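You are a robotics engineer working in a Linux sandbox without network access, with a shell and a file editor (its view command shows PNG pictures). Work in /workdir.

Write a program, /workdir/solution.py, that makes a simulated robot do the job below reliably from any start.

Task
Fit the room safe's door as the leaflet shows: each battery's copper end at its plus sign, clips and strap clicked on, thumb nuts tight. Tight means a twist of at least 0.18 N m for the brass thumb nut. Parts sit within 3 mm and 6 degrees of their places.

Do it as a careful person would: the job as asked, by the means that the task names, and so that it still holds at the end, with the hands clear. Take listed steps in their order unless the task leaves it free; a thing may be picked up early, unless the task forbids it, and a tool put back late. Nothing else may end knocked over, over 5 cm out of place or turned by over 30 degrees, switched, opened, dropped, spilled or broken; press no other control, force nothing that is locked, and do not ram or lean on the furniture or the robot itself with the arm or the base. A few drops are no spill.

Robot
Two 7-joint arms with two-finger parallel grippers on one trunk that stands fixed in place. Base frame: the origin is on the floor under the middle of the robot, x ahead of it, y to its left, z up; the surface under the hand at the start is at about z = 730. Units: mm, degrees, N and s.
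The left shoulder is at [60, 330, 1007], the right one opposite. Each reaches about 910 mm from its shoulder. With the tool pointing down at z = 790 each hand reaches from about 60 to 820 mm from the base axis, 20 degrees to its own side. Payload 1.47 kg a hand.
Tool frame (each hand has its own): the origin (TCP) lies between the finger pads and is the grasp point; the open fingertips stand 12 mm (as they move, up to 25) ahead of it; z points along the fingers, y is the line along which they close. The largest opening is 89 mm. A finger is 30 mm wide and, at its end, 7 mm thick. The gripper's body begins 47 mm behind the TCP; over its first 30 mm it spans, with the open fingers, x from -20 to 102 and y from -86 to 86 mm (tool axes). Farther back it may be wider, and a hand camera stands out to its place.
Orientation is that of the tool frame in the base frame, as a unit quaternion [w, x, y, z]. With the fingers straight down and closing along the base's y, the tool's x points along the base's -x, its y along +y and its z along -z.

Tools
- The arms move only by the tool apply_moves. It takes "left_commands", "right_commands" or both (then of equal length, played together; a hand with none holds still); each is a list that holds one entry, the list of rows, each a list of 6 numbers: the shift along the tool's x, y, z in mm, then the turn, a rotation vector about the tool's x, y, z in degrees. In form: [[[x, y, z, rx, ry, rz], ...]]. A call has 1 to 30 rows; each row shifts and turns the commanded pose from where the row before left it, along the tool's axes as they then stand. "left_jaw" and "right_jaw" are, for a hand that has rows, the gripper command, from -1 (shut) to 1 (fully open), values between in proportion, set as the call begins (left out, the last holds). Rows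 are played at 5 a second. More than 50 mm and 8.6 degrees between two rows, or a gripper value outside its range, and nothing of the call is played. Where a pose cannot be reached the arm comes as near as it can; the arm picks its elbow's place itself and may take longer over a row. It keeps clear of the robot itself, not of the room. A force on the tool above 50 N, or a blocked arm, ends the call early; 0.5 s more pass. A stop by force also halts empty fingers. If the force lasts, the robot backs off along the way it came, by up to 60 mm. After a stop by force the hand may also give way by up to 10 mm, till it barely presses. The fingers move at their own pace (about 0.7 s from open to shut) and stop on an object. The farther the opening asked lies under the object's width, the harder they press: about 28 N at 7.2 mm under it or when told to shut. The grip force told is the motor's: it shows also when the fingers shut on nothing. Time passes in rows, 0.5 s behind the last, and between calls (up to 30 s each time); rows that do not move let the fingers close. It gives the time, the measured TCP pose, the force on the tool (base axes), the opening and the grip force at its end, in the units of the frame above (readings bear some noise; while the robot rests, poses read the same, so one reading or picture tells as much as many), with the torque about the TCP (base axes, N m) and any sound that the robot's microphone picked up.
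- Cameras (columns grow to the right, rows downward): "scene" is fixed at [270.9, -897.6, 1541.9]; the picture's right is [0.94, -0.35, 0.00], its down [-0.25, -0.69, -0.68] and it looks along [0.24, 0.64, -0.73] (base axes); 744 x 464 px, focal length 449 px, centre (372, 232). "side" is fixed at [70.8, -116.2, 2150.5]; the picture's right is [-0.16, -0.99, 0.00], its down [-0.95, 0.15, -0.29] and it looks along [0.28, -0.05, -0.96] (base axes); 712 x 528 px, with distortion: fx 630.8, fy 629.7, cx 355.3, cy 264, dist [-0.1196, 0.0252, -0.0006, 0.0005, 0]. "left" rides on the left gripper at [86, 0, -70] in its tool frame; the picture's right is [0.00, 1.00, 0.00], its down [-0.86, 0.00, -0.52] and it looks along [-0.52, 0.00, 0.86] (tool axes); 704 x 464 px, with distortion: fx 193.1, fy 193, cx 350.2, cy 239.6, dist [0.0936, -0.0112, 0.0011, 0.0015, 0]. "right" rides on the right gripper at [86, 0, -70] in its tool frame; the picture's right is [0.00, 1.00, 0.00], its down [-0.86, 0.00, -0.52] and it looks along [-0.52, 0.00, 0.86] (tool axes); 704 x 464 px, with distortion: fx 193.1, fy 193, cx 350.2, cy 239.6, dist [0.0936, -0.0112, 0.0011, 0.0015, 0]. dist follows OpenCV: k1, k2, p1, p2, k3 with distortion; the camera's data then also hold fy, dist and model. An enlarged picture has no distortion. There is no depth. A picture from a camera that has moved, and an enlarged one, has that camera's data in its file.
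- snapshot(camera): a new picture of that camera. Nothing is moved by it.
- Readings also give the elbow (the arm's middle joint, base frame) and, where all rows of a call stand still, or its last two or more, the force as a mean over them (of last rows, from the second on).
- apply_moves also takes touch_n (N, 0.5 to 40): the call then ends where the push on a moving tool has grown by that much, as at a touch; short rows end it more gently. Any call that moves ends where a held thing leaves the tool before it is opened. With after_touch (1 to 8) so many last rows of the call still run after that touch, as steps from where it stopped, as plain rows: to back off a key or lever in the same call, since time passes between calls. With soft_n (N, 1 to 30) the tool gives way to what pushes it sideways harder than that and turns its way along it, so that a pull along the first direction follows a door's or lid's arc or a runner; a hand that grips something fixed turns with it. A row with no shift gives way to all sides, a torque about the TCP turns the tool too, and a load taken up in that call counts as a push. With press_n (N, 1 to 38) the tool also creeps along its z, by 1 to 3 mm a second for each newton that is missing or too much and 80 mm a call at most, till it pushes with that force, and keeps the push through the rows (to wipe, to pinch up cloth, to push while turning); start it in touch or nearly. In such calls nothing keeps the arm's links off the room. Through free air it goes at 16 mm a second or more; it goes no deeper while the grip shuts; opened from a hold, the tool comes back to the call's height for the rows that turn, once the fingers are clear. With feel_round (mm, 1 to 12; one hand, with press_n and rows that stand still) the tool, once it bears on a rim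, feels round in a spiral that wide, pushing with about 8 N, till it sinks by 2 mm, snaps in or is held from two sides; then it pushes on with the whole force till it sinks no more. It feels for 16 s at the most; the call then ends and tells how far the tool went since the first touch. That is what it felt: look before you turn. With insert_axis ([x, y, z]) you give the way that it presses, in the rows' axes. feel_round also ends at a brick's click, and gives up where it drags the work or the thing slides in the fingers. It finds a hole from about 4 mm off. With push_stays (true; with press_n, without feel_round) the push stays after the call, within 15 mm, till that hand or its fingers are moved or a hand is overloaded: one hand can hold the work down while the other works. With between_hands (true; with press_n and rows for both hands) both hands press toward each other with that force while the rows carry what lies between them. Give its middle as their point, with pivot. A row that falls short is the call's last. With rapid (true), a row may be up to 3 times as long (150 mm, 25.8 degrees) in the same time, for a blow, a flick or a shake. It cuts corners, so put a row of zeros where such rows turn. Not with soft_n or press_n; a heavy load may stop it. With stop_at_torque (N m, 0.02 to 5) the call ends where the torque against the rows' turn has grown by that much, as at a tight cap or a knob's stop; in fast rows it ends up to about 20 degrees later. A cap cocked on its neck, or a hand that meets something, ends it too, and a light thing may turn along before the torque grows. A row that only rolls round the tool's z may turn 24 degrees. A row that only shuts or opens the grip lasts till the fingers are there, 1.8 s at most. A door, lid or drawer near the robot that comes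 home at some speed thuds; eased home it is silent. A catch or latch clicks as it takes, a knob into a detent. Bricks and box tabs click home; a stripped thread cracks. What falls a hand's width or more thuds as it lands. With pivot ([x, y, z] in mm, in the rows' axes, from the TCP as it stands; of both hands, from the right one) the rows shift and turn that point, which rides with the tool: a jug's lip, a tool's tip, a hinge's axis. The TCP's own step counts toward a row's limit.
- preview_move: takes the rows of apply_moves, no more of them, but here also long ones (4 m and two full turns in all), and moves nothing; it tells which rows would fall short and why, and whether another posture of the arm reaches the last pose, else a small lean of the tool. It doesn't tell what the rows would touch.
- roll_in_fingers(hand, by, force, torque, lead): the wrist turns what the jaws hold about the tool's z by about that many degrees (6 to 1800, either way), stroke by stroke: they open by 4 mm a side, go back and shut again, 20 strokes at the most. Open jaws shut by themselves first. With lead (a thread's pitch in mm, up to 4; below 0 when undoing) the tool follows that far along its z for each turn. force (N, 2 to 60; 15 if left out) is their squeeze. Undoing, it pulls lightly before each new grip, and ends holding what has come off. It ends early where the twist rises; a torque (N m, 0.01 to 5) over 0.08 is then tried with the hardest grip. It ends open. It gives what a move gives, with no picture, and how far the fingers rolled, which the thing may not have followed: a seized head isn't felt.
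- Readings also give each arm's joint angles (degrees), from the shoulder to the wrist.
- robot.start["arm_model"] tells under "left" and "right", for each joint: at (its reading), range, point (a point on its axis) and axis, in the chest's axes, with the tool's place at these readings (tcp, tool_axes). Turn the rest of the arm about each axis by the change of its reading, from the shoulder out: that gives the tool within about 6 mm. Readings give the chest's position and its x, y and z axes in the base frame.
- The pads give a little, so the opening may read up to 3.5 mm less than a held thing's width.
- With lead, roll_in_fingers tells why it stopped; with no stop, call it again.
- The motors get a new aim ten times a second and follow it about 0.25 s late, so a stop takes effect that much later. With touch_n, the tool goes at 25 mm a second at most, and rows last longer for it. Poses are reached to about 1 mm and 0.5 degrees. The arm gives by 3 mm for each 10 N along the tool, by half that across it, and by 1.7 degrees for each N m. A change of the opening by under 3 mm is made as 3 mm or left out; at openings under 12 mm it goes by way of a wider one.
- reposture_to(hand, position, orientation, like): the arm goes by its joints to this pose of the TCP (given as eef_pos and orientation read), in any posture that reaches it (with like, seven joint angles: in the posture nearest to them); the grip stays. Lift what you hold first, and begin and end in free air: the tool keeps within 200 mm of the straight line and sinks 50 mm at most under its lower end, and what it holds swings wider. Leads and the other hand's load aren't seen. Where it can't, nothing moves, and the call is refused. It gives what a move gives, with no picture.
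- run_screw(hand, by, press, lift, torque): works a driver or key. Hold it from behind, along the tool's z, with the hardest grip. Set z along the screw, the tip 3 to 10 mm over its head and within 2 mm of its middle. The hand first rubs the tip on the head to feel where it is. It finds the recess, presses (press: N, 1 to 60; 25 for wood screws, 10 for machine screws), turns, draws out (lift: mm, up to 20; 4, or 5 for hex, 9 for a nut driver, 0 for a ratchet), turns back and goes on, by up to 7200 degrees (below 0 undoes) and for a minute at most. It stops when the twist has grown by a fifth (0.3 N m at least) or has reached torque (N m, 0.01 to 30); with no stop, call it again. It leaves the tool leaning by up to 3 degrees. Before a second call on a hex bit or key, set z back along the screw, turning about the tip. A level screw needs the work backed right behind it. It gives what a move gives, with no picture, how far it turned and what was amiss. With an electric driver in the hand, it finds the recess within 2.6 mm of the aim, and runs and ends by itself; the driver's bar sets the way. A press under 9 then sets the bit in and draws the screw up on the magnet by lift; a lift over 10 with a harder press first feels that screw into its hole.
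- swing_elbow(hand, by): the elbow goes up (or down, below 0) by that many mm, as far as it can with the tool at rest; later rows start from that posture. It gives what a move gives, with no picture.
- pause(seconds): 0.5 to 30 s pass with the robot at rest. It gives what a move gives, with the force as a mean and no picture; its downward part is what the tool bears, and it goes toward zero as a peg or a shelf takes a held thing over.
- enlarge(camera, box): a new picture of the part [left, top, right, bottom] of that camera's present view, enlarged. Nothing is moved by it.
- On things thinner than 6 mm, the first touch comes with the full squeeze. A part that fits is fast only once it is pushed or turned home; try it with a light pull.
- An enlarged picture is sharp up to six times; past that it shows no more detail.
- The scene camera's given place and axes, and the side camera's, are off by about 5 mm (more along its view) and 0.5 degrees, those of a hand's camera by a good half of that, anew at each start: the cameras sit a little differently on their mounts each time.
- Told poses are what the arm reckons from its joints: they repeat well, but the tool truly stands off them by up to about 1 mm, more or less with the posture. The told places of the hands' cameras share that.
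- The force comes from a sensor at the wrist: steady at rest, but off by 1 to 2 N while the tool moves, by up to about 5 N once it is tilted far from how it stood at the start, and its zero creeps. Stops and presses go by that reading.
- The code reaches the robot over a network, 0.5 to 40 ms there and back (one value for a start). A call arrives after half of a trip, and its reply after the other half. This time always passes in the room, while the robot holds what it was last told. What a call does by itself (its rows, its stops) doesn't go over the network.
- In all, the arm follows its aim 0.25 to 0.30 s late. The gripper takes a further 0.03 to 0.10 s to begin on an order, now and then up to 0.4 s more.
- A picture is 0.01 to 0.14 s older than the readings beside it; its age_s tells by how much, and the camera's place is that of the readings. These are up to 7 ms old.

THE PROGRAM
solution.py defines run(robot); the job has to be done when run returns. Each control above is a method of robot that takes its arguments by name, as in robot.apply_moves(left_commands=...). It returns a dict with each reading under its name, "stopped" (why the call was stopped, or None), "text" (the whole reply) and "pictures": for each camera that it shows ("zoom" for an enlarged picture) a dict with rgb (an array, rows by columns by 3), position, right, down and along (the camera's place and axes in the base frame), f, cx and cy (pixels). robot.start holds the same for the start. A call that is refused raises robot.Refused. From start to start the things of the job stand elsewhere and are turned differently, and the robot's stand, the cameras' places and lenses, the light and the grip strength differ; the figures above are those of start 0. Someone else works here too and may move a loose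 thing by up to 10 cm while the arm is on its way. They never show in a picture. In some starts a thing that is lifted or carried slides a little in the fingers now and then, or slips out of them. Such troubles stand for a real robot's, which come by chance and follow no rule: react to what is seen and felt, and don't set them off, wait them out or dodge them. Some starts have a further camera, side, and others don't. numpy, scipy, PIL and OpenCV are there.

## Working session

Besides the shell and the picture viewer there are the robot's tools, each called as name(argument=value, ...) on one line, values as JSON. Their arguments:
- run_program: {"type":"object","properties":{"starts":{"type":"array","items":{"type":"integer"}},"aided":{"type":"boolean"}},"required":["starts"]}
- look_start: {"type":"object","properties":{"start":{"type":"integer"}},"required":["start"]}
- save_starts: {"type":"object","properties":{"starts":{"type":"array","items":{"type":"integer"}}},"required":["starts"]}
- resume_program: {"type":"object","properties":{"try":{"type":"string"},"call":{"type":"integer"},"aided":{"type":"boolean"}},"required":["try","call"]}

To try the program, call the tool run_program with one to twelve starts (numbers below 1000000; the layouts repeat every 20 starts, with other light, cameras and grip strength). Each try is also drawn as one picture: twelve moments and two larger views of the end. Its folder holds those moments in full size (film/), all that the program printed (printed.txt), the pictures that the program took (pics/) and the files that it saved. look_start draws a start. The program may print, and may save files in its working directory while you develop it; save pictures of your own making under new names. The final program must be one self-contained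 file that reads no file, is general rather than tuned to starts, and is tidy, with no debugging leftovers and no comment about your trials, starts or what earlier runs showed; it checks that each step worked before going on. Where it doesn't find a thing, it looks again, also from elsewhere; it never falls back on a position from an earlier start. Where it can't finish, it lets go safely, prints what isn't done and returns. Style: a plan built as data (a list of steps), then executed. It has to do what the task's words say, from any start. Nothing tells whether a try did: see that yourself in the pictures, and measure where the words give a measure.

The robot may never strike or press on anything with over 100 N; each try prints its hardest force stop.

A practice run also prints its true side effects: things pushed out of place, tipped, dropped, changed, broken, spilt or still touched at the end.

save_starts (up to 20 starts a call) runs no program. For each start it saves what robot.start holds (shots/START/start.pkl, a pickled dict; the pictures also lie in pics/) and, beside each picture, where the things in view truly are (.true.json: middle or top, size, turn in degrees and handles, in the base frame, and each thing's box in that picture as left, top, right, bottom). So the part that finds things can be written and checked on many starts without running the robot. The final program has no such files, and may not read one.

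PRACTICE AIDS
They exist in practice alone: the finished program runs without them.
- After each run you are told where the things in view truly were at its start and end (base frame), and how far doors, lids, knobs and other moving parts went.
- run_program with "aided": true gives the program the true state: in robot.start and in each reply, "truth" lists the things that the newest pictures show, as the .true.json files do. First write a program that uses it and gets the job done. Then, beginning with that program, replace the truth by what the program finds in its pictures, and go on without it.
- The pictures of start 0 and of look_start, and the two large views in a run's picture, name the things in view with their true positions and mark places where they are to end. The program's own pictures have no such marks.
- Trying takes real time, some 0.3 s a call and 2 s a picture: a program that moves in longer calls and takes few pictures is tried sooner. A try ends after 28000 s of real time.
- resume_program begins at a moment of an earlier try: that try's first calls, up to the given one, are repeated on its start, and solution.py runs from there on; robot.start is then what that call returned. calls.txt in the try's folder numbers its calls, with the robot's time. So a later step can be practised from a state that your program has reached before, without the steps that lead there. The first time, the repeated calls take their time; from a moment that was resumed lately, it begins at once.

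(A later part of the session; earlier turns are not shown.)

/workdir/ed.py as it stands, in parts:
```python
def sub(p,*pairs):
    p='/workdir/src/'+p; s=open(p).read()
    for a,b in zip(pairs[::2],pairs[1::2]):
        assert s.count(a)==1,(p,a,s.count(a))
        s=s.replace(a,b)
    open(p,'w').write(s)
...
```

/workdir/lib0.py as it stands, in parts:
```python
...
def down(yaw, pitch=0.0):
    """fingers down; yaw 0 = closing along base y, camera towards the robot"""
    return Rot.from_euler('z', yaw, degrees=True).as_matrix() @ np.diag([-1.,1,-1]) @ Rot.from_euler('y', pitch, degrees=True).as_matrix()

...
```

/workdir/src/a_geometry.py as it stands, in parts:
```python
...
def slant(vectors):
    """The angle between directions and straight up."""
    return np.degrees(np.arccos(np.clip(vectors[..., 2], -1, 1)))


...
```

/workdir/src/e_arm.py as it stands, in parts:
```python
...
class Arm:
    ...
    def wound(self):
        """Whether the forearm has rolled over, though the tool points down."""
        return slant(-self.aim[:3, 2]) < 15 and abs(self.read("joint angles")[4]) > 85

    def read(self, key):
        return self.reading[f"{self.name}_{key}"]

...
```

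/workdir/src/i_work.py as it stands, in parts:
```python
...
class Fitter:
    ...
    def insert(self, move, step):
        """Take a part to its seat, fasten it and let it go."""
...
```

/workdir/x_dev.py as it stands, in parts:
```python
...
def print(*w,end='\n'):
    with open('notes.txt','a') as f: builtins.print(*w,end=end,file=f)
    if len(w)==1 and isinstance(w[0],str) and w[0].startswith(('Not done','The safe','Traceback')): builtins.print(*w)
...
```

```bash
cd /workdir && cat src/g_holds.py
```

```text
# ---------------------------------------------------------------- choosing holds and ways

CRUISE = 60.0  # The hand and its load travel this high over the table.
RELEASE = 4.5  # The fingers open by this much to let go.
HANDY_LEAN, MOST_LEAN = 55.0, 80.0
WRIST_BEND = 12.0  # A straighter wrist may flip over.
PLAYS = ((3, 0.2, 20.0), (5, 0.7, 4.5), (9, 1.0, 2.5), (14, 2.5, 0.0))  # Opening to spare, room, cost.
STROKE = 29.0  # Fingertips that go so far across a locking bar roll it by a quarter turn.
DETOUR = 12.0  # The cost of setting a part down on its way.
SIGHTS = ((-12, -12), (-38, -12), (-14, 12), (24, 24))  # A line of sight's pitch, and the camera's.


@dataclass(eq=False)
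class Release:
    """The pose over z = 0 in which a part is let go, and the direction in it that then ends up."""
    frame: np.ndarray
    up: np.ndarray
    cost: float


@dataclass(eq=False)
class Hold:
    """A way to hold a part: the tool's pose in the part's frame, and the opening."""
    kind: Kind
    tool: np.ndarray
    width: float
    cost: float
    centred: bool

    @property
    def lean(self):
        """How far the tool leans while the part is upright."""
        return float(slant(-self.tool[:3, 2]))

    @cached_property
    def possible(self):
        """Whether the hand meets the part with nothing but the pads."""
        part = [(self.kind.rough, np.eye(4))]
        return not (collides(fingers(self.width + 2, 14), self.tool, part, 0.2)
                    or collides(HAND_BODY, self.tool, part, 3))

    @cached_property
    def release(self):
        """The best way to leave the part on the table."""
        kind, axis = self.kind, unit(righting(-self.tool[:3, 2]))
        best = Release(np.eye(4), UP, math.inf)
        for lean in np.arange(min(self.lean, MOST_LEAN - 2.5), -2.5, -2.5):
            tilt = self.lean - lean
            frame = kind.resting(pose(rotation=axis * tilt))
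            drop = max(0.0, 1.1 - lowest(fingers(self.width, 10), frame @ self.tool))
            if tilt < best.cost and drop < 10 and lowest(HAND_BODY, raised(frame, drop) @ self.tool) > 8:
                ups = [kind.topples(*turn(axis * (tilt + off))[2].round(2)) for off in (0, -9, 9, 18)]
                fall = np.linalg.norm(righting(frame[:3, :3] @ ups[0]))
                # A part that lies on the lower finger is apt to roll back as that is drawn away.
                cost = (1.5 * slant(ups[0]) + sum(map(slant, ups[1:])) / 2 + fall + 6 * drop
                        + 3 * max(lean - HANDY_LEAN, 0) + 60 * abs((frame @ self.tool)[2, 1]) * (tilt > 1))
                best = Release(raised(frame, drop), ups[0], cost) if cost < best.cost else best
        return best


@cache
def holds(kind):
    """All holds of a kind, and their tool poses and costs as arrays."""
    found = []
    for rank, grip in enumerate(kind.grips):
        for line, sense, lean in product(grip.lines, (1, -1), range(-180, 180, 10)):
            straight = -UP if abs(line[2]) < 1e-6 else np.cross(line, (1, 0, 0))
            ahead = turn(line * lean) @ straight
            tool = pose(grip.at)
            tool[:3, :3] = np.c_[np.cross(line * sense, ahead), line * sense, ahead]
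            for (level, past), aside in product(enumerate(grip.past), (0, 8, -8, 12, -12)):
                offset = tool[:3, :3] @ (aside, 0, past - fingertip(grip.width))
                found.append(Hold(kind, shifted(tool, offset), grip.width,
                                  6 * rank + 3 * level + abs(aside) ** 3 / 128, aside == 0))
    return found, np.array([hold.tool for hold in found]), np.array([hold.cost for hold in found])


def alike(kind, frame):
    """The poses in which a thing looks as it does in this one."""
    period = kind.period or 30
    return [frame @ flat(0, 0, 0, turns * period) for turns in range(round(360 / period))]


def backed(tool, distance):
    return shifted(tool, -tool[:3, 2] * distance)


def strain(arm, tools):
    """How awkward each of an array of tool poses is for an arm; infinite if out of the question."""
    lean, slack = slant(-tools[..., :3, 2]), arm.chain.slack(tools)
    twist = np.abs(arm.chain.wrist_turn(tools))
    cost = (np.maximum(lean / 2, 3 * lean - 2.5 * HANDY_LEAN) + 30 * np.abs(tools[..., 2, 1])
            + np.interp(slack, (0, 60, 450, 485, 505), (12, 0, 0, 7, 25))
            + np.maximum(twist / 60, (twist - 125) / 2))
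    return np.where((lean > MOST_LEAN) | (twist > 152) | (slack < 0) | arm.crosses(tools), np.inf, cost)


@dataclass(eq=False)
class Move:
    """A plan to take a part, with the fingers opened by play beyond it, to a pose."""
    cost: float
    arm: Arm
    part: Thing
    hold: Hold
    play: float = 0.0
    goal: np.ndarray = None
    to_seat: bool = False
    checked: int = 0

    def __lt__(self, other):
        return self.cost < other.cost


class Planner:
    """Chooses how to hold parts and which ways to go, clear of what is on the table."""

    def __init__(self, bench, arms):
        self.bench, self.arms = bench, arms
        self.tried = []  # The holds that the part in work has been taken by so far.

    def has_room(self, arm, tool, width, play, gap, but=None):
        """Whether an arm can bring its fingers to a pose, opened by play beyond a width."""
        shape, solids = fingers(width, play), self.bench.solids(but)
        return (lowest(shape, tool) > TABLE + min(gap, 1.0) and lowest(HAND_BODY, tool) > TABLE + 7
                and self.clears_leaflet(tool, width + play, 8)
                and not collides(shape, tool, solids, gap) and not collides(HAND_BODY, tool, solids, 5)
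                and all(arm.reaches(there, WRIST_BEND) for there in (tool, self.cruising(backed(tool, 28)))))

    def clears_leaflet(self, tool, width, gap, load=None):
        leaflet = [thing.solid for thing in [self.bench.leaflet] if thing]
        return not (collides(HAND_BODY, tool, leaflet, gap)
                    or collides(fingers(round(width)), tool, leaflet, gap - 4)
                    or load and collides(load.kind.rough, tool @ load.frame, leaflet, gap - 4))

    def cheapest(self, part, frame, further, checks):
        """The cheapest Move of a part from a pose, or None.

        further(arm) bounds from below what each hold costs after the pick. Each check fills in
        some of a move and tells what that adds to its cost; it is asked only where it matters.
        """
        def take(move):
            cost, hold = math.inf, move.hold
            for play, gap, tightness in PLAYS:
                if not (self.has_room(move.arm, frame @ hold.tool, hold.width, play, gap, part)
                        and hold.possible):
                    break
                move.play, cost = play, tightness
            return cost

        all_holds, tools, own_costs = holds(part.kind)
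        repeats = sum(np.abs(tools - hold.tool)[:, :3, 1:3].max((1, 2)) < 0.3 for hold in self.tried)
        checks, moves, feasible = [checks[0], take, *checks[1:]], [], []
        for arm in self.arms:
            costs = own_costs + repeats ** 3 + strain(arm, frame @ tools) + further(arm)
            moves += [Move(costs[i], arm, part, all_holds[i]) for i in np.flatnonzero(np.isfinite(costs))]
        heapify(moves)
        while moves and len(feasible) < 8 and not (feasible and feasible[0].cost <= moves[0].cost):
            move = heappop(moves)
            move.cost += checks[move.checked](move)
            move.checked += 1
            if math.isfinite(move.cost):
                heappush(moves if move.checked < len(checks) else feasible, move)
        return feasible[0] if feasible else None

    def direct(self, part, seat, most_lean):
        """A function that gives the best Move of a part from any pose to its seat, or None."""
        seats, tools = np.array(alike(part.kind, seat)), holds(part.kind)[1]

        @cache
        def further(arm):
            placing = 2 * strain(arm, seats[:, None] @ tools).min(0)
            return np.where(slant(-tools[:, :3, 2]) > most_lean + 0.1, np.inf, placing)

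        @cache
        def best_seat(arm, hold):
            costs = strain(arm, seats @ hold.tool)
            for i in np.argsort(costs)[:np.isfinite(costs).sum() * (hold.centred or most_lean > 0)]:
                if self.has_room(arm, seats[i] @ hold.tool, hold.width, RELEASE, 0.3, part):
                    return seats[i], 2 * (costs[i] - costs.min())
            return None, math.inf

        def put_in(move):
            move.to_seat, (move.goal, cost) = True, best_seat(move.arm, move.hold)
            return cost

        return lambda frame: self.cheapest(part, frame, further, [put_in])

    def ferry(self, part, direct):
        """The best Move that sets a part down so that it can then be fitted or righted; or None."""
        lean, tries = slant(-holds(part.kind)[1][:, :3, 2]), iter(range(120))

        def further(_):
            return np.minimum(lean, HANDY_LEAN) / 2 + np.maximum(lean - HANDY_LEAN, 0)

        def let_go(move, most_tilt=math.inf):
            release, counted = move.hold.release, max(move.hold.lean - HANDY_LEAN, 0)
            return release.cost - counted if slant(release.up) < most_tilt else math.inf

        def put_down(move):
            tilt, cost = slant(move.hold.release.up), math.inf
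            for (goal, landed), count, _ in zip(self.places(move.arm, part, move.hold), range(20), tries):
                follows = direct(landed) if tilt < 10 else self.cheapest(
                    part, landed, further, [lambda second: let_go(second, tilt - 30)])
                if follows and follows.cost + count < cost:
                    move.goal, cost = goal, follows.cost + count
                if follows and (tilt >= 10 or cost < DETOUR + count or count > 4):
                    break
            return DETOUR + cost

        return self.cheapest(part, part.frame, further, [let_go, put_down])

    def stroke(self, part):
        """The best Move that rolls a bar from its side upright, under the shut fingertips; or None."""
        if part.kind is not BAR or part.perched or abs(part.tilt - 90) > 10:
            return None
        way, moves = bearing(heading(-part.frame[:3, 2])), []
        goal = shifted(turned_about(carry(part.frame, (0, 0, 9)), righting(-way), part.frame), way * 18)
        for arm, x, back in product(self.arms, (35, 15), (0, 180)):
            top = carry(part.frame, (x, 0, 9)) + UP * 9
            tool = hand_pose(top + UP * fingertip(0) - way * STROKE / 4, heading(way) + back)
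            cost = strain(arm, tool) - x / 10 + 100 * sum(hold.width == 0 for hold in self.tried)
            if math.isfinite(cost) and all(self.has_room(arm, there, 0, 0, 2, part)
                                           for there in (tool, shifted(tool, way * STROKE))):
                hold = Hold(BAR, inverse(part.frame) @ tool, 0, 0, True)
                moves.append(Move(cost, arm, part, hold, goal=goal))
        return None if collides(BAR.rough, goal, self.bench.solids(part), 2) else min(moves, default=None)

    def choose(self, parts, seat, most_lean):
        """The best next Move toward having one of some parts in a seat, or None."""
        directs = {part: self.direct(part, seat, most_lean) for part in parts}
        moves = [move for part in parts if (move := self.stroke(part) or directs[part](part.frame))]
        if all(move.cost > 2 * DETOUR for move in moves):
            moves += [move for part in parts if (move := self.ferry(part, directs[part]))]
        return min(moves, default=None)

    def places(self, arm, part, hold):
        """Free poses in which to let a held part go, handy ones first, each with how it lands."""
        kind, release = part.kind, hold.release
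        spots = self.bench.free_spots(min(kind.size + 15, 35), part)
        frames = np.array([flat(x, y, TABLE, yaw) @ release.frame
                           for x, y in spots for yaw in range(0, 360, 45)])
        stretch = np.linalg.norm(frames[:, :2, 3] - self.arms[-1].chain.shoulder[:2], axis=1)
        costs = (strain(arm, frames @ hold.tool) + np.maximum(stretch - 600, 0) / 8
                 + np.linalg.norm(frames[:, :3, 3] - part.middle, axis=1) / 40)
        solids, tried = self.bench.solids(part), Counter()
        for i in np.argsort(costs)[:np.isfinite(costs).sum()]:
            patch, tool = tuple(frames[i, :2, 3] // 60), frames[i] @ hold.tool
            tried[patch] += 1
            if tried[patch] <= 24 and self.clears_leaflet(tool, hold.width, 30):
                poses = frames[i], settled(kind, frames[i], release.up)
                if (not any(collides(kind.rough, frame, solids, 15) for frame in poses)
                        and self.has_room(arm, tool, hold.width, 10, 5, part)):
                    tried[patch] += 11
                    yield poses

    def views(self, point, distance):
        """Arms and tool poses whose cameras look at a point from so far, the handiest first."""
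        options = []
        for arm, yaw, (sight, pitch) in product(self.arms, range(0, 360, 30), SIGHTS):
            tool = lens_pose(point + turn(lean_toward(yaw, sight)) @ UP * distance, yaw, pitch)
            # Beyond the known table there may stand tall things.
            abroad = max(self.bench.beyond(carry(tool, spot)) for spot in ((-20, 0, 0), (110, 0, -70)))
            cost = strain(arm, tool) + 4 * arm.parked + (pitch - sight) / 9 + max(abroad - 40, 0) / 3
            options.append((float(cost), arm, tool))
        for cost, arm, tool in sorted(options, key=lambda option: option[0]):
            if math.isfinite(cost) and self.has_room(arm, tool, 60, 0, 10):
                yield arm, tool

    @staticmethod
    def cruising(tool, load=None):
        """A pose, raised if need be till the hand and its load clear everything low."""
        low = min(lowest(fingers(20), tool), lowest(HAND_BODY, tool),
                  lowest(load.kind.rough, tool @ load.frame) if load else math.inf)
        return raised(tool, max(0.0, TABLE + CRUISE - low))

    def route(self, arm, goal):
        """Poses that lead to a goal: up, across (round the leaflet if need be) and down."""
        first, last = self.cruising(arm.aim, arm.load), self.cruising(goal, arm.load)
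        away, width = np.array([-1.0, 0, 0]), arm.read("width")
        for gap, (out, back) in product((20, 6, 0), sorted(product((0, 70, 150, 260), repeat=2), key=sum)):
            way = [first, shifted(first, away * out), shifted(last, away * back), last]
            legs = [tool for a, b in zip(way, way[1:]) for tool in arm.between(a, b, 25)]
            legs = [tool for tool in legs if not (np.allclose(tool, first) or np.allclose(tool, last))]
            if all(self.clears_leaflet(tool, width, gap, arm.load) and arm.reaches(tool) for tool in legs):
                way = [arm.aim, *way, goal]
                return [b for a, b in zip(way, way[1:]) if not np.allclose(a, b, atol=1e-3)] or [goal]
        raise Trouble("there is no free way")

    def park(self, arm):
        if not arm.parked:
            self.go_by_way(arm, arm.berth)

    def go_by_way(self, arm, goal, **options):
        """Follow a route. To and from the berth it leads high, over whatever stands next door."""
        if arm.parked or goal is arm.berth:
            low = goal if arm.parked else arm.aim
            high = raised(low, max(0.0, arm.berth[2, 3] - 120 - low[2, 3]))
            if arm.reaches(high):
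                arm.go(*self.route(arm, high), **options)
        arm.go(*self.route(arm, goal), step=36 if arm.load else 48, **options)

    def travel(self, arm, goal, **options):
        """Bring an arm to a pose through free air, with the other one out of its way."""
        for other in self.arms:
            if other is not arm:
                self.park(other)
        self.go_by_way(arm, goal, **options)
        if arm.wound:
            arm.unwind()
            self.go_by_way(arm, goal, **options)
```

```bash
cd /workdir && cat src/h_look.py; cat src/f_bench.py
```

```text
# ---------------------------------------------------------------- looking

# Where the cameras look over the table from: arm, the camera's place, yaw and pitch.
SURVEYS = (
    ((0, (570, 150, 1190), 0, 19), (0, (450, 150, 1190), 0, 0), (1, (570, -600, 1190), 0, 19),
     (1, (450, -600, 1190), 0, 0), (1, (450, -230, 1190), 0, 0), (1, (570, -230, 1190), 0, 19)),
    ((0, (360, 230, 1170), 30, 0), (0, (620, 200, 1170), 0, 8), (0, (520, 20, 1170), -30, 0),
     (1, (370, -130, 1170), 30, 0), (1, (500, -400, 1170), 0, 0), (1, (640, -520, 1170), 0, 12),
     (1, (400, -720, 1170), -40, 0)))
SLOTS = (33, 11, -11, -33)


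def outline_of(kind, frame):
    return carry(frame, kind.rough.hull[::5])


def pad_frame(tool, width):
    """An upright frame between the fingertips, with its y along the line on which they close."""
    return flat(*carry(tool, (0, 0, fingertip(width) - 3)), heading(tool[:3, 1]) + 90)


class Lookout:
    """Takes the pictures that keep the bench up to date."""

    def __init__(self, bench, planner):
        self.bench, self.planner = bench, planner

    def survey(self, views, fallen=False, but=None):
        """Look over the whole table."""
        bench, pictures = self.bench, []
        for side, eye, yaw, pitch in views:
            arm = self.planner.arms[side]
            self.planner.travel(arm, lens_pose(eye, yaw, pitch), width=89)
            if not arm.calibrated:
                arm.calibrate()
                arm.set_width(89)
            pictures.append(arm.look())
        bench.find_fixtures(pictures)
        bench.review(pictures)
        bench.find_parts(pictures, fallen, but)
        note("survey", [(t.kind.name, t.middle[:2].round(), round(t.score, 2)) for t in bench.fixtures() + bench.loose])  #dev

    def pictures_of(self, point, radius, count):
        """Pictures of all that is within a radius of a point, each from another direction."""
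        sights, hand = [], None
        rim = point + np.array([bearing(angle) for angle in range(0, 360, 45)]) * radius
        for arm, tool in self.planner.views(point, max(190, 1.9 * radius)):
            sight = unit(point - carry(tool, CAMERA_IN_TOOL[:3, 3]))
            if hand in (None, arm) and all(sight @ other < 0.85 for other in sights):
                self.planner.travel(arm, tool, width=89)
                hand, sights = arm, sights + [sight]
                yield arm.look_at(rim, 0)
                if len(sights) == count:
                    return
        if not sights:
            raise Trouble("there is no place to look from")

    def search(self, kind, point, radius, guesses=()):
        """Look for a part within a radius of a point, however it may lie; the likeliest first."""
        point, closely = np.array([*point[:2], TABLE + 12]), radius < 50
        pictures = list(self.pictures_of(point, radius + kind.size, 3 if closely else 2))
        record("search", pictures, kind, pose(point), radius)  #dev
        self.bench.review(pictures)
        self.bench.find_parts(pictures, but=kind)
        return self.bench.identify(kind, pictures, point, radius, 3 if closely else 1, guesses)

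    def find(self, kind, point):
        """Find a part that isn't known to lie anywhere: near a point first, then all over."""
        bench = self.bench

        def sweeps():
            if point is not None:
                yield self.search(kind, point, 115)
            for views in SURVEYS:
                known = list(bench.loose)
                self.survey(views, fallen=True)
                guesses = [thing for thing in bench.loose if thing.kind is kind and thing not in known]
                bench.loose = [thing for thing in bench.loose if thing not in guesses]
                yield guesses
                for x in (-75, 75):
                    yield self.search(kind, carry(bench.door.frame, (x, 0, 0)), 100)

        # A weak likeness will do only once there has been a look all over.
        found = []
        for count, guesses in enumerate(sweeps()):
            for guess in guesses:
                if all(part.score < 0.5 for part in found):
                    found += self.search(kind, guess.middle, 20, [guess])
            if any(part.score > 0.42 or count > 2 for part in found):
                bench.loose += distinct(found, 1)
                return bench.loose[-1]
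        raise Lost(f"no {kind.name} is to be found")

    def see_door(self, picture, shift=2.0, others=()):
        """Fit the door to a near picture, most exactly where the camera looks.

        The door lies on the table. Where it seems otherwise, the picture's camera is put right
        along its line of sight to the fingers, in which they tell little of its place.
        """
        bench = self.bench
        middle = picture.on_table(np.array(picture.rgb.shape[1::-1]) / 2)
        others = [*bench.solids(bench.door), *others]
        frame, score = fit(DOOR.shape, bench.door.frame, [picture], (shift, shift, 1.5, 0.3, 0.3, shift / 4),
                           others, pose(middle))
        note("  door", round(score, 2), (inverse(bench.door.frame) @ frame)[:3, 3], turn_of(inverse(bench.door.frame) @ frame), frame[2, 3].round(2))  #dev
        record("door", [picture], DOOR, frame)  #dev
        if score < 0.35:
            raise DoorMoved("the door isn't where it was")
        frame = turned_about(middle, righting(frame[:3, 2]), frame)
        sight = unit(carry(picture.tool, (0, 0, 25)) - picture.camera[:3, 3])
        error = sight * (frame[2, 3] - TABLE) * sight[2] / (sight[2] ** 2 + 0.1)
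        picture.camera = shifted(picture.camera, -error)
        bench.move_door(shifted(frame, -error))

    def read_plus_signs(self):
        """For each battery slot, the yaw in the door's frame that points to its yellow plus."""
        yellow = Counter()
        for picture in self.pictures_of(carry(self.bench.door.frame, (-100, 0, 8)), 65, 3):
            self.see_door(picture, 7)
            for slot, side in product(SLOTS, (1, -1)):
                patch = [(-110 + side * x, slot + y, 7.4)
                         for x in np.arange(13, 20, 0.4) for y in np.arange(-2.6, 2.7, 0.4)]
                pixels = picture.project(carry(self.bench.door.frame, patch))
                colours = np.log(sample(picture.rgb, pixels) + 8.0)
                yellow[slot] += side * np.percentile(colours[:, 0] - colours[:, 2], 90)
            note("  plus", dict(yellow))  #dev
            if all(abs(yellow[slot]) > 0.3 for slot in SLOTS):
                return {slot: 0 if yellow[slot] > 0 else 180 for slot in SLOTS}
        raise Trouble("the plus signs can't be read")

    def see_part(self, arm, part):
        """Look from near at a part that is about to be taken, and note exactly where it lies."""
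        kind, others = part.kind, self.bench.near(part.middle, 120, part)
        picture = arm.look_at(outline_of(kind, part.frame), 22)
        start = part.frame  #dev
        pin_down(picture, part, others)
        note("  see", kind.name, round(part.score, 2), (inverse(start) @ part.frame)[:3, 3], turn_of(inverse(start) @ part.frame))  #dev
        record("see", [picture], kind, part.frame)  #dev
        if part.score < 0.42 or mistaken(picture, part, others):
            raise Trouble(f"the {kind.name} isn't where it was")

    def see_grip(self, arm, part):
        """Note how a part sits in the fingers that have just closed on it."""
        kind = part.kind
        picture = arm.look_at(outline_of(kind, part.frame), 8)
        pads, others = pad_frame(picture.tool, arm.grip), self.bench.near(part.middle, 100)
        tilting, spin = 6 if part.perched or part.tilt > 10 else 0.5, kind.period if part.tilt < 10 else 360
        firm, shoved = (fit(kind.shape, part.frame, [picture], leeway, others, pads)
                        for leeway in ((1, 3, 0.8, tilting, tilting, min(4, spin)),
                                       (4, 4, 1.5, 2 * tilting, 2 * tilting, min(12, spin))))
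        frame, score = shoved if shoved[1] > firm[1] + 0.15 else firm
        note("  held", round(score, 2), "moved", (inverse(pads) @ frame)[:3, 3] - (inverse(pads) @ part.frame)[:3, 3], turn_of(inverse(part.frame) @ frame))  #dev
        record("held", [picture], kind, frame)  #dev
        if score < 0.38:
            raise Trouble(f"the {kind.name} doesn't sit in the fingers as it should")
        arm.load = Thing(kind, inverse(picture.tool) @ frame, score)

    def see_load(self, arm, margin):
        """Note how the load sits now; gives the picture, and whether it still sits square."""
        load = arm.load
        picture = arm.look_at(outline_of(load.kind, arm.measured() @ load.frame), margin)
        frame, spin = picture.tool @ load.frame, min(6, load.kind.period)
        # The freer a fit, the better it has to be to count: it is steady, has sagged or has tilted.
        steady, sagged, tilted = (
            fit(load.kind.shape, frame, [picture], leeway, pivot=pad_frame(picture.tool, arm.grip))
            for leeway in ((0.3,) * 6, (0.5, 0.3, 7, 0.3, 0.5, spin), (7, 1, 7, 2, 16, 3)))
        choice = np.argmax((steady[1], sagged[1] - 0.12, tilted[1] - 0.28))
        seen, score = ((frame, steady[1]), sagged, tilted)[choice]
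        load.frame = inverse(picture.tool) @ seen
        note("  load", round(steady[1], 2), round(sagged[1], 2), round(tilted[1], 2), choice, (inverse(frame) @ seen)[:3, 3], turn_of(inverse(frame) @ seen), arm.read("width"))  #dev
        record("load", [picture], load.kind, seen)  #dev
        return picture, choice < 2 and score > 0.35

    def is_seated(self, picture, kind, seat):
        """Whether a picture shows a part in its seat, which is given in the door's frame."""
        bench = self.bench
        self.see_door(picture, 3, [(kind.rough, bench.door.frame @ seat)])
        seat, others = bench.door.frame @ seat, bench.solids()
        frame, score = fit(kind.shape, seat, [picture], (2, 2, 3, 3, 3, min(5, kind.period / 2)), others)
        off = inverse(seat) @ frame
        note("  seated", round(score, 2), off[:3, 3], turn_of(off))  #dev
        record("seated", [picture], kind, frame)  #dev
        return score > 0.4 and in_place(kind, off) and not mistaken(picture, Thing(kind, frame), others)


def pin_down(picture, thing, others):
    """Fit a thing, whose pose is known to about 10 mm, to a near picture."""
    kind, middle = thing.kind, thing.middle
    leeway = (3, 3, 1.5, 3, 3, 7) if thing.perched else (7, 7, 0.8, 0.3, 0.3, 7)
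    overhead = Overhead(picture, 1, others, middle, kind.size + 15)
    rest = shifted(thing.frame, -np.r_[thing.frame[:2, 3], TABLE])
    guesses = [thing, *(guess for guess in overhead.search(kind, rest, 2, (-6, 7))
                        if 2 < np.linalg.norm(guess.middle - middle) < 12)]
    for guess in guesses:
        guess.refit([picture], leeway, others)
    best = max(guesses, key=lambda guess: guess.score * overhead.colours(guess))
    thing.frame, thing.score = best.frame, best.score


def mistaken(picture, thing, others):
    """Whether a picture shows a thing turned half round, or rolled, from how it is thought to lie."""
    if thing.kind.period < 360:
        return False
    overhead = Overhead(picture, 2, others)
    turned = Thing(thing.kind, thing.frame @ turned_about(thing.kind.middle, (0, 0, 180), np.eye(4)))
    return (overhead.telltale(thing) < 0.72
            or overhead.judge(turned, 1, 1).score > 1.2 * overhead.judge(thing, 1, 1).score)


def in_place(kind, off):
    """Whether a part that is so far off its seat is near enough."""
    spin = wrap(heading(off[:3, 0]), kind.period) if kind.period > 90 else 0
    shift = np.linalg.norm(carry(off, kind.middle) - kind.middle)
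    return shift < 2.7 and math.hypot(slant(off[:3, 2]), spin) < 5.5


# ---------------------------------------------------------------- the table

def footprint(thing):
    return cv2.convexHull(carry(thing.frame, thing.kind.rough.hull)[:, :2].astype(np.float32))


def overlap(first, second):
    """Whether the core of either thing lies in the other's footprint."""
    def enters(thing, outline):
        rim = carry(thing.frame, thing.kind.rough.hull)[::5, :2]
        core = 0.6 * rim + 0.4 * rim.mean(0)
        return np.mean([cv2.pointPolygonTest(outline, p, False) > 0 for p in core.tolist()]) > 0.2

    return enters(first, footprint(second)) or enters(second, footprint(first))


def differs(first, second, gap):
    """Whether two poses of a kind of thing fill different room, by more than a gap."""
    hull = carry(inverse(first.frame) @ second.frame, second.kind.rough.hull)
    return first.kind.rough.distances(hull).max() > gap


def distinct(things, count):
    """So many of the best of some guesses at one thing, no two of them alike."""
    chosen = []
    for thing in sorted(things, key=lambda thing: -thing.score):
        if len(chosen) < count and all(differs(thing, other, 3) for other in chosen):
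            chosen.append(thing)
    return chosen


def look_alikes(thing):
    """Poses, turned from a thing's by right angles, for which it may be mistaken."""
    kind = thing.kind
    extent = np.ptp(kind.rough.hull, axis=0)
    turns = [rotation.as_rotvec(degrees=True) for rotation in Rotation.create_group("O")
             if np.abs(np.abs(rotation.apply(extent)) - extent).max() < 14]
    turned = [Thing(kind, thing.frame @ turned_about(kind.rough.centroid, by, np.eye(4))) for by in turns]
    return [guess.frame for guess in distinct(turned, 12)]


def jolted(thing, jolts):
    """Poses round a thing's, none of whose points is much more than 10 mm off."""
    kind = thing.kind
    radii = np.linalg.norm(np.cross((kind.rough.hull - kind.middle)[:, None], np.eye(3)), axis=2).max(0)
    return [thing.frame @ shifted(turned_about(kind.middle, jolt[3:] * 600 / radii, np.eye(4)), jolt[:3] * 6)
            for jolt in jolts]


def at_rest(thing):
    """The turn that lays a thing in one of its resting poses, in a list if it is a small one."""
    ups = [thing.frame[:3, :3] @ rest[2, :3] for rest in thing.kind.rests]
    return [righting(up) for up in ups if slant(up) < 5]


def settled(kind, frame, up=UP):
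    """The pose in which a thing comes to lie on the table from this one, with some direction up."""
    hull = carry(frame, kind.rough.hull)
    foot = hull[hull[:, 2] < hull[:, 2].min() + 0.5].mean(0)
    frame = turned_about(foot, righting(frame[:3, :3] @ up), frame)
    return raised(frame, TABLE - lowest(kind.rough, frame))


def stands(kind, frame):
    """Whether a thing in this pose stands upright on the table."""
    return slant(frame[:3, 2]) < 1 and lowest(kind.rough, frame) < TABLE + 0.5


def plausibility(thing, others):
    """1 if a thing lies on the table or on others, less if it hangs in the air, 0 inside a part."""
    shape, frame = thing.solid
    low, parts = lowest(shape, frame) - TABLE, [solid for solid in others if solid[0] is not DOOR.shape]
    core = carry(frame, np.vstack(list(shape.paints.values())))
    if (collides(shape, frame, parts, -4)
            or any(other.contains(carry(inverse(there), core), -1.5) for other, there in parts)):
        return 0.0
    if low > -3 and collides(shape, frame, others, 3):
        return 1.0
    return float(np.interp(abs(low), (1.5, 3.5), (1.0, 0.5))) if at_rest(thing) else 0.5


class Bench:
    """What is known of the things on the table."""

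    def __init__(self, wanted):
        self.wanted = wanted
        self.door = self.leaflet = self.rack = None
        self.loose = []
        self.fitted = {}  # By the steps that fitted them.
        self.ground = np.zeros((0, 1, 2), np.float32)  # The stretch of table where things were seen.

    def beyond(self, point):
        """How far a point lies outside the known table."""
        return -cv2.pointPolygonTest(self.ground, point[:2].tolist(), True) if len(self.ground) else math.inf

    def fixtures(self):
        return [thing for thing in (self.door, self.leaflet, self.rack) if thing]

    def solids(self, but=None):
        things = [*self.fixtures(), *self.loose, *self.fitted.values()]
        return [thing.solid for thing in things if thing is not but]

    def near(self, point, radius, but=None):
        """The solids that may matter within a radius of a point."""
        return [(shape, frame) for shape, frame in self.solids(but)
                if shape.contains(carry(inverse(frame), [point]), radius)]

    def lacking(self):
        return self.wanted - Counter(thing.kind for thing in [*self.loose, *self.fitted.values()])

    def move_door(self, frame):
        change = frame @ inverse(self.door.frame)
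        for thing in [self.door, *self.fitted.values()]:
            thing.frame = change @ thing.frame

    def find_fixtures(self, pictures):
        """Find the door, and the leaflet that faces the robot from behind it."""
        doors = [thing for picture in pictures for thing in Overhead(picture, 4).recognise(DOOR, count=2)]
        for door in distinct(doors, 1):
            if door.score > 0.4:
                self.door = self.door or door
                self.move_door(door.frame)
        leaflets = [thing for picture in pictures
                    for thing in Overhead(picture, 4).recognise(LEAFLET, count=3, yaws=(-40, 40))
                    if self.door and thing.frame[0, 3] > self.door.frame[0, 3]
                    and len(picture.contour(*thing.solid)[0]) > 150]
        for leaflet in distinct(leaflets, 1):
            if leaflet.score > (0.9 * self.leaflet.score if self.leaflet else 0.4):
                self.leaflet = leaflet

    def review(self, pictures):
        """Forget the loose parts that the pictures show to be gone from their places."""
        for thing in list(self.loose):
            others = self.near(thing.middle, 150, thing)
            scores = [Overhead(picture, 2, others).judge(thing, 5, 6).score
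                      for picture in pictures if picture.shows(thing, others) > 0.9]
            if scores and max(scores) < 0.3:
                note("  gone", thing.kind.name, thing.middle, scores)  #dev
                self.loose.remove(thing)

    def find_parts(self, pictures, fallen=False, but=None):
        """Add what the pictures show of the parts that are lacking, and of the rack."""
        lacking, found = self.lacking() + Counter({RACK: self.rack is None}), []
        del lacking[but]
        screens = [thing.solid for thing in (self.door, self.leaflet) if thing]
        for picture in pictures:
            overhead = Overhead(picture, 2, screens)
            for kind in lacking:
                for rest in kind.rests if fallen else kind.rests[:1]:
                    found += [(thing, picture) for thing in overhead.recognise(kind, rest)]
        for thing, picture in sorted(found, key=lambda pair: (pair[0].kind is not RACK, -pair[0].score)):
            if thing.score < np.interp(self.beyond(thing.middle), (50, 250), (0.3, 0.5)):
                continue
            if lacking[thing.kind] < 1:
                continue
            under = [other for other in self.fixtures() + self.loose if overlap(thing, other)]
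            if under == [self.rack] and thing.kind is BATTERY:
                sight = picture.camera[:3, 3] - thing.frame[:3, 3]
                thing.frame = shifted(thing.frame, sight * (TABLE + 6 - thing.frame[2, 3]) / sight[2])
            elif under:
                continue
            lacking[thing.kind] -= 1
            if thing.kind is RACK:
                self.rack = thing
            else:
                self.loose.append(thing)
            if thing.score > 0.38:
                self.ground = cv2.convexHull(np.vstack([self.ground, footprint(thing)]))

    def identify(self, kind, pictures, point, radius, rounds, guesses=()):
        """The likeliest poses, at different places, of a part that may lie any way up near a point."""
        others = self.near(point, radius + 150)
        for picture, (shape, frame) in product(pictures, others):
            if shape is kind.rough:
                picture.ignore(shape, frame)
        reach = max(radius, kind.size + radius / 4) + 15
        overheads = [Overhead(picture, 1.5, others, point, reach) for picture in pictures]

        def weigh(frame, leeway=(6, 6, 6, 16, 16, 12)):
            thing = Thing(kind, frame)
            for share in (1, 0.3):
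                thing.refit(pictures, np.array(leeway) * share, others)
            if not thing.perched and at_rest(thing):
                thing.frame = turned_about(thing.middle, at_rest(thing)[0], thing.frame)
            scores = [overhead.judge(thing, 1.5, 1).score for overhead in overheads]
            # Of two guesses that fit alike, the one that accounts for more edges is better.
            shown, usual = (sum(picture.contour(kind.shape, *how)[2].sum() for picture in pictures)
                            for how in ((thing.frame, others), (settled(kind, thing.frame),)))
            thing.score = (np.mean(np.sqrt(scores)) ** 2 * (shown / max(usual, 1)) ** 0.6
                           * plausibility(thing, others))
            return thing

        levels = (0, 5.5, 14, 22, 30) if self.near(point, radius + kind.size) else (0,)
        seeds = [thing for overhead, rest, level in product(overheads, kind.rests, levels)
                 for thing in overhead.search(kind, raised(rest, level), 2)]
        found = [weigh(seed.frame, leeway) for seed in [*guesses, *distinct(seeds, 12)]
                 for leeway in ((5, 5, 1 + 4 * seed.perched, 0.5, 0.5, 12), (6, 6, 6, 16, 16, 12))]
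        for n in range(rounds):
            found += [weigh(frame) for thing in distinct(found, 2 - n) for frame in look_alikes(thing)]
            found += [weigh(frame) for thing in distinct(found, 3)
                      for frame in jolted(thing, SCATTER[1 + 7 * n:8 + 7 * n])]
            found += [weigh(thing.frame, (2, 2, 2, 10, 10, 10)) for thing in distinct(found, 3)]
        best = distinct(found, 1)
        best += distinct([thing for thing in found if np.linalg.norm(thing.middle - best[0].middle) > 20], 1)
        note("  identify", kind.name, [(round(float(t.score), 2), t.middle.round(), round(t.tilt)) for t in distinct(found, 3)])  #dev
        return [thing for thing in best if thing.score > 0.27]

    def free_spots(self, radius, but=None):
        """Places on the table, among the things seen there, with that much room round them."""
        outlines = [footprint(thing) for thing in self.fixtures() + self.loose if thing is not but]
        low, high = self.ground.min(0)[0], self.ground.max(0)[0]
        return [(x, y) for x in np.arange(low[0], high[0], 20.0) for y in np.arange(low[1], high[1], 20.0)
                if cv2.pointPolygonTest(self.ground, (x, y), True) > 0.6 * radius
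                and all(cv2.pointPolygonTest(outline, (x, y), True) < -radius for outline in outlines)]
```

```bash
cd /workdir && ls && ls runs 2>/dev/null | head -50; cat rep.py; grep -h "  grip" -r --include=notes.txt . | head -3
```

```text
build.py
dev.py
dimfit.py
dn.py
doorfit.py
ed.py
hv.py
lib0.py
lib1.py
mont.py
partfit.py
pics
redoor.py
refit.py
rep.py
rep2.sh
runs
s1.py
s2.py
s3.py
s4.py
s5.py
shots
solution.py
src
start0
t.py
t10.py
t11.py
t12.py
t13.py
t14.py
t15.py
t16.py
t17.py
t18.py
t19.py
t2.py
t20.py
t21.py
t22.py
t23.py
t24.py
t25.py
t26.py
t27.py
t28.py
t29.py
t3.py
t30.py
t31.py
t32.py
t33.py
t34.py
t35.py
t36.py
t37.py
t38.py
t39.py
t4.py
t5.py
t6.py
t7.py
t8.py
t8b.py
t9.py
tmem.py
tmp
truth.py
unused.py
x_collect.py
x_dev.py
x_drop.py
x_flip.py
x_nut.py
x_survey.py
x_tmp.py
x_tumble.py
002_start0
003_start0
004_start0
005_start0
006_start0
007_start0
008_start0
008_start11
008_start13
008_start14
008_start15
008_start17
008_start5
008_start7
009_start13
009_start14
009_start15
009_start5
010_start14
011_start13
011_start14
011_start2
011_start5
012_start13
013_start1
013_start10
013_start12
013_start16
013_start18
013_start19
013_start2
013_start3
013_start4
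013_start6
013_start8
013_start9
014_start11
015_start0
015_start11
015_start13
015_start7
016_start1
016_start2
016_start3
016_start6
017_start1
017_start14
017_start15
017_start2
017_start4
import sys,re,glob,os
for d in sorted(glob.glob(f'runs/{sys.argv[1]}_start*'),key=lambda s:int(s.split('start')[1])):
    if len(sys.argv)>2 and d.split('start')[1] not in sys.argv[2:]: continue
    print('==',d); step=''
    for l in open(d+('/notes.txt' if os.path.exists(d+'/notes.txt') else '/printed.txt')):
        l=re.sub(r'\s*\[p\d+\]','',l.rstrip()).strip()
        if not l: continue
        w=l.split()[0]; v=[float(x) for x in re.findall(r'-?\d+\.?\d*(?:e-?\d+)?',l)]
        bad=False
        if w=='STEP': step=l[5:]
        elif w=='down': bad=abs(v[2])>1.5 or max(map(abs,v[:2]))>1.3
        elif w=='seated': bad=v[0]<0.52 or max(map(abs,v[1:4]))>1.3 or max(map(abs,v[4:6]))>2.5
        elif w=='door': bad=v[0]<0.5 or max(map(abs,v[1:3]))>2.2
        elif w=='see': bad=v[0]<0.55 or max(map(abs,v[1:3]))>5.5
        elif w=='held': bad=v[0]<0.5 or max(map(abs,v[1:4]))>2.2
        elif w=='load': bad=max(v[:3])<0.5 or v[3]>0
        elif w=='grip': bad=abs(v[2]-v[0])>2
        elif w=='pull': bad='snap' not in l or 'None' in l
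        elif w=='direct': bad=v[1]>25 or v[2]<9
        elif w in('push','roll','line','plus','elbow','survey'): pass
        else: bad=True
        if bad: print('  ',step[:24].ljust(24),l[:230])
  grip 18 14 18.0 28.0 [0.5, -0.4, 0.5] [-21.1, 4.1, 33.5, 154.4, -5.6, 22.3, 80.5] [-0.25  0.37  0.25] [ 396.65 -249.47  761.05]
  grip 18 14 18.0 27.7 [0.4, 0.2, 0.7] [-59.0, 11.4, 38.9, 146.8, -17.2, 25.4, -69.8] [-0.27 -0.   -0.02] [ 424.37 -446.4   761.22]
  grip 33.6 14 33.9 26.4 [0.0, 0.2, -0.1] [-52.7, 17.0, 22.2, 137.0, -13.4, 27.9, -20.4] [-0.14  0.06  0.22] [ 435.64 -540.46  758.78]
```

```bash
cd /workdir && cat > /tmp/g.py <<'E'
import re,glob,numpy as np
rows=[]
for f in glob.glob('runs/*/notes.txt'):
    for l in open(f):
        if l.startswith('  grip'):
            b=re.findall(r'\[([^\]]*)\]',l)
            if len(b)>=4:
                try:
                    m=np.array([float(x) for x in b[2].split()]); j=[float(x) for x in b[1].split(',')]
                    rows.append((np.linalg.norm(m),f,j[5],m))
                except Exception as e: pass
rows.sort(key=lambda r:-r[0])
print(len(rows))
for r in rows[:12]: print(r)
print(sorted(r[2] for r in rows)[:10])
E
python /tmp/g.py
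```

```text
147
(np.float64(3.479195309263336), 'runs/027_start80/notes.txt', 54.0, array([-1.58,  2.28, -2.1 ]))
(np.float64(3.2312226788013234), 'runs/029_start11/notes.txt', 36.2, array([0.9 , 0.38, 3.08]))
(np.float64(3.226716597409819), 'runs/027_start80/notes.txt', 59.6, array([-1.3 ,  0.81, -2.84]))
(np.float64(2.911631844859511), 'runs/027_start62/notes.txt', 67.6, array([-1.86, -0.02, -2.24]))
(np.float64(2.309632005320328), 'runs/027_start62/notes.txt', 58.4, array([-0.36,  0.08, -2.28]))
(np.float64(1.6179925834193432), 'runs/027_start80/notes.txt', 54.9, array([ 0.41, -0.33,  1.53]))
(np.float64(1.5017656275198203), 'runs/027_start80/notes.txt', 27.3, array([-0.74, -1.19,  0.54]))
(np.float64(1.376117727521886), 'runs/027_start60/notes.txt', 45.4, array([-0.98, -0.78,  0.57]))
(np.float64(1.3547324459095236), 'runs/029_start63/notes.txt', 54.0, array([-1.24,  0.41, -0.36]))
(np.float64(1.3495925310996648), 'runs/027_start62/notes.txt', 37.0, array([-1.21, -0.18, -0.57]))
(np.float64(1.336674979192773), 'runs/027_start62/notes.txt', 46.6, array([-0.67, -0.63, -0.97]))
(np.float64(1.3024208229293632), 'runs/027_start80/notes.txt', 59.0, array([ 0.05,  1.17, -0.57]))
[-36.5, 19.2, 20.1, 20.2, 20.8, 21.1, 21.3, 21.5, 21.5, 22.0]
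```

```bash
cd /workdir && cat > /tmp/e1.py <<'E'
from ed import sub
sub('e_arm.py', '''        """Whether the forearm has rolled over, though the tool points down."""
        return slant(-self.aim[:3, 2]) < 15 and abs(self.read("joint angles")[4]) > 85
''', '''        """Whether the wrist has flipped, or the forearm has rolled over though the tool points down."""
        roll, bend = self.read("joint angles")[4:6]
        return bend < 0 or slant(-self.aim[:3, 2]) < 15 and abs(roll) > 85
''')
E
python -c "import sys; sys.path.insert(0,'.'); exec(open('/tmp/e1.py').read())"; grep -n -A4 "def wound" src/e_arm.py; python build.py; time OMP_NUM_THREADS=1 python t7.py 6 8 11 19 2>&1 | tail -90
```

```text
53:    def wound(self):
54-        """Whether the wrist has flipped, or the forearm has rolled over though the tool points down."""
55-        roll, bend = self.read("joint angles")[4:6]
56-        return bend < 0 or slant(-self.aim[:3, 2]) < 15 and abs(roll) > 85
57-
6 3s bar:r4/0/14 bar:r26/10/14 clip:r2/0/14 clip:r3/0/14 yoke:r3/0/14 barrel:r0/0/14 motor:r3/0/14 gear:r0/0/14 gear:r0/0/14 board:l12/0/14 battery:l1/0/14 battery:l1/0/14 battery:r3/0/14 battery:l5/0/14 strap:l2/0/14 bridge:r1/0/14 nut:r0/0/14 nut:r0/0/14
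8 6s bar:r0/0/14 bar:r1/0/14 clip:r0/0/14 clip:r1/0/14 yoke:r3/0/14 barrel:r7/0/14 motor:r1/0/14 gear:r0/0/14 gear:r0/0/14 board:r1/0/14 battery:r32/10/14(5s) battery:r20/0/14 battery:r15/0/14 battery:r14/0/14 strap:r16/0/14 bridge:r3/0/14 nut:r0/0/14 nut:r0/0/14
11 4s bar:r4/0/14 bar:r6/0/14 clip:r2/0/14 clip:r2/0/14 yoke:r1/0/14 barrel:r0/0/14 motor:r5/0/14 gear:r2/0/14 gear:r0/0/14 board:r11/0/14 battery:r1/0/14 battery:r0/0/14 battery:r3/0/9 battery:r12/0/9 strap:r1/0/14 bridge:r1/0/14 nut:r0/0/14 nut:[r54/10/14~ SHORT1]r25/0/14
19 2s bar:r4/0/14 bar:r9/0/14 clip:r2/0/14 clip:r3/0/14 yoke:r1/0/14 barrel:r0/0/14 motor:r4/0/14 gear:r0/0/14 gear:r30/10/14 board:r3/0/14 battery:r1/0/14 battery:r0/0/14 battery:r1/0/14 battery:r5/0/9 strap:r1/0/14 bridge:r0/0/14 nut:r0/0/14 nut:r5/0/14
real	0m16.690s
user	0m16.560s
sys	0m0.084s
```

```bash
cd /workdir && cat t7.py; cat src/a_geometry.py | sed -n '/class Chain/,$p'
```

```text
from dev import *
import time
class R: pass
def make(i,things,fitted=()):
    r=R(); r.start=ld(f'shots/{i%20}/start.pkl'); f=Fitter(r,PLAN); B=f.bench
    for n,F in things:
        t=Thing(KN[n],F)
        if n=='door': B.door=t
        elif n=='leaflet': B.leaflet=t
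        else:
            if n=='battery rack': B.rack=t
            else: B.loose.append(t)
            B.ground=cv2.convexHull(np.vstack([B.ground,footprint(t)]))
    for n,F in fitted:
        s=[s for s in PLAN if s.name==n][0]; B.fitted[s]=Thing(s.kind,F)
    f.plus={33:0,11:180,-11:0,-33:180}; return f
def shuffle(f,seed):
    r=np.random.default_rng(seed); B=f.bench; f.plus={k:180*int(r.integers(2)) for k in f.plus}
    for t in B.loose:
        if t.frame[2,3]>733: continue
        for _ in range(200):
            F=flat(*(t.frame[:2,3]+r.uniform(-70,70,2)),730,r.uniform(0,360))
            if not collides(t.kind.rough,F,B.solids(t),10) and max(a.chain.slack(hand_pose(F[:3,3]+UP*30,0)) for a in f.arms)>-30 and F[0,3]>230: t.frame=F; break
if __name__=='__main__':
  Bs=ld('tmp/benches.pkl')
  for i in map(int,sys.argv[1:]) if sys.argv[1:] else range(20):
    f=make(i,Bs[i%20]); B=f.bench
    if i>=100: shuffle(f,i)
    P=f.planner; out=[]; t0=time.time()
    for a in f.arms: a.aim=a.berth
    def goto(a,T):
        try: w=P.route(a,T); a.aim=T; return '' if len(w)<=3 else '~'
        except Trouble: a.aim=T; return '!ROUTE'
    def do(m):
        r=goto(m.arm,P.cruising(backed(m.part.frame@m.hold.tool,28))); m.arm.aim=m.part.frame@m.hold.tool; m.arm.load=Thing(m.part.kind,inverse(m.hold.tool))
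        r+=goto(m.arm,m.goal@m.hold.tool); m.arm.load=None; m.part.frame=m.goal
        return '%s%d/%d/%d%s'%(m.arm.name[0],m.cost,m.hold.lean,m.play,r)
    for s in PLAN:
        seat=raised(B.door.frame@f.seat_of(s),s.stand); parts=sorted((p for p in B.loose if p.kind is s.kind),key=lambda p:apart(p.frame,seat)); txt=s.kind.name.split()[-1]+':'; lean=LEAN_TO_FINISH[s.finish]; t=time.time()
        m=P.choose(parts,seat,lean)
        if not m: out.append(txt+'NOFERRY%s%s'%(parts[0].middle[:2].round(),(inverse(B.leaflet.frame)@parts[0].frame)[:2,3].round())); B.loose.remove(parts[0]); continue
        for _ in range(3):
          if m and not m.to_seat:
            txt+='['+do(m)+'%s]'%(' SHORT%.0f'%m.hold.release.cost if m.hold.release.cost>1 else ''); p=m.part; p.frame=settled(p.kind,p.frame,m.hold.release.up); m=P.choose(parts,seat,lean)
        if not m or not m.to_seat: out.append(txt+'NODIRECT'); B.loose.remove(p); continue
        txt+=do(m)
        if s.finish=='screw' and not all(P.clears_leaflet(seat@flat(0,0,0,a)@m.hold.tool,40,8) for a in range(0,360,15)): txt+='!SWEEP'
        if time.time()-t>4: txt+='(%.0fs)'%(time.time()-t)
        out.append(txt); B.loose.remove(m.part); m.part.frame=raised(m.goal,-s.stand); B.fitted[s]=m.part
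    print(i,'%.0fs'%(time.time()-t0),' '.join(out),flush=True)
class Chain:
    """An arm's kinematics, from the model that the robot gives."""

    LEAST_BEND = 42

    def __init__(self, model, chest):
        self.zero = np.array(model["at"])
        self.limits = np.array(model["range"]) + (7.0, -7.0)
        self.limits[3] = self.LEAST_BEND, model["range"][3][1] - 1
        self.points = carry(chest, model["point"])
        self.axes = unit(np.array(model["axis"]) @ chest[:3, :3].T)
        self.tool = pose(model["tcp"])
        self.tool[:3, :3] = Rotation.from_matrix(np.array(model["tool_axes"]).T).as_matrix()
        self.tool = chest @ self.tool
        self.shoulder = self.points[0]
        self.sense = np.sign(self.axes[0, 2])
        tool, points, _ = self.forward(np.array([0, 0, 0, self.LEAST_BEND, 0, 0, 0]))
        wrist = carry(inverse(tool), points[5])
        self.hand, self.crank = -wrist[2], math.hypot(*wrist[:2])
        self.span = np.linalg.norm(points[5] - self.shoulder)

    def forward(self, joints):
        """The tool's pose, and each joint's point and axis."""
        rotation, offset = np.eye(3), np.zeros(3)
        points, axes = np.empty((7, 3)), np.empty((7, 3))
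        for i, angle in enumerate(joints - self.zero):
            points[i], axes[i] = rotation @ self.points[i] + offset, rotation @ self.axes[i]
            step = turn(axes[i] * angle)
            rotation, offset = step @ rotation, step @ (offset - points[i]) + points[i]
        frame = np.eye(4)
        frame[:3, :3], frame[:3, 3] = rotation, offset
        return frame @ self.tool, points, axes

    def azimuth(self, tools):
        out = tools[..., :3, 3] - self.shoulder
        return np.degrees(np.arctan2(out[..., 1], out[..., 0]))

    def wrist_turn(self, tools):
        """How far the camera side is turned from pointing away from the shoulder."""
        side, ahead = tools[..., :3, 0], tools[..., :3, 2]
        level = side[..., :2] + ahead[..., :2] * side[..., 2:] / np.maximum(1 - ahead[..., 2:], 1e-6)
        return wrap(np.degrees(np.arctan2(level[..., 1], level[..., 0])) - self.azimuth(tools))

    def slack(self, tools):
        """About how much farther the arm could stretch."""
        ahead = tools[..., :3, 2]
        out = tools[..., :3, 3] - ahead * self.hand - self.shoulder
        crank = unit(out - ahead * (out * ahead).sum(-1, keepdims=True)) * self.crank
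        return self.span - np.linalg.norm(out - crank, axis=-1)

    def solve(self, tool):
        """Elbow-up joint angles that reach a pose with room to spare, or None."""
        if self.slack(tool) < 0:
            return None
        joints = np.array([self.sense * self.azimuth(tool), 15.0, 0.0, 100.0, 0.0, 65.0, 0.0])
        frame, _, axes = self.forward(joints)
        joints[6] = wrap(yaw_and_lean(tool)[0] - yaw_and_lean(frame)[0]) * np.sign(axes[6, 2])
        free = [0, 1, 3, 4, 5, 6]
        for _ in range(25):
            frame, points, axes = self.forward(joints)
            error = np.r_[tool[:3, 3] - frame[:3, 3],
                          np.radians(turn_of(tool[:3, :3] @ frame[:3, :3].T)) * 200]
            if np.abs(error).max() < 0.5:
                joints[6] = wrap(joints[6])
                inside = (joints > self.limits[:, 0]) & (joints < self.limits[:, 1])
                return joints if inside.all() else None
            jacobian = np.c_[np.cross(axes, frame[:3, 3] - points), axes * 200][free].T
            step = np.linalg.solve(jacobian.T @ jacobian + 25 * np.eye(6), jacobian.T @ error)
            joints[free] += np.degrees(step) * min(1.0, 0.5 / np.abs(step).max())
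        return None
```

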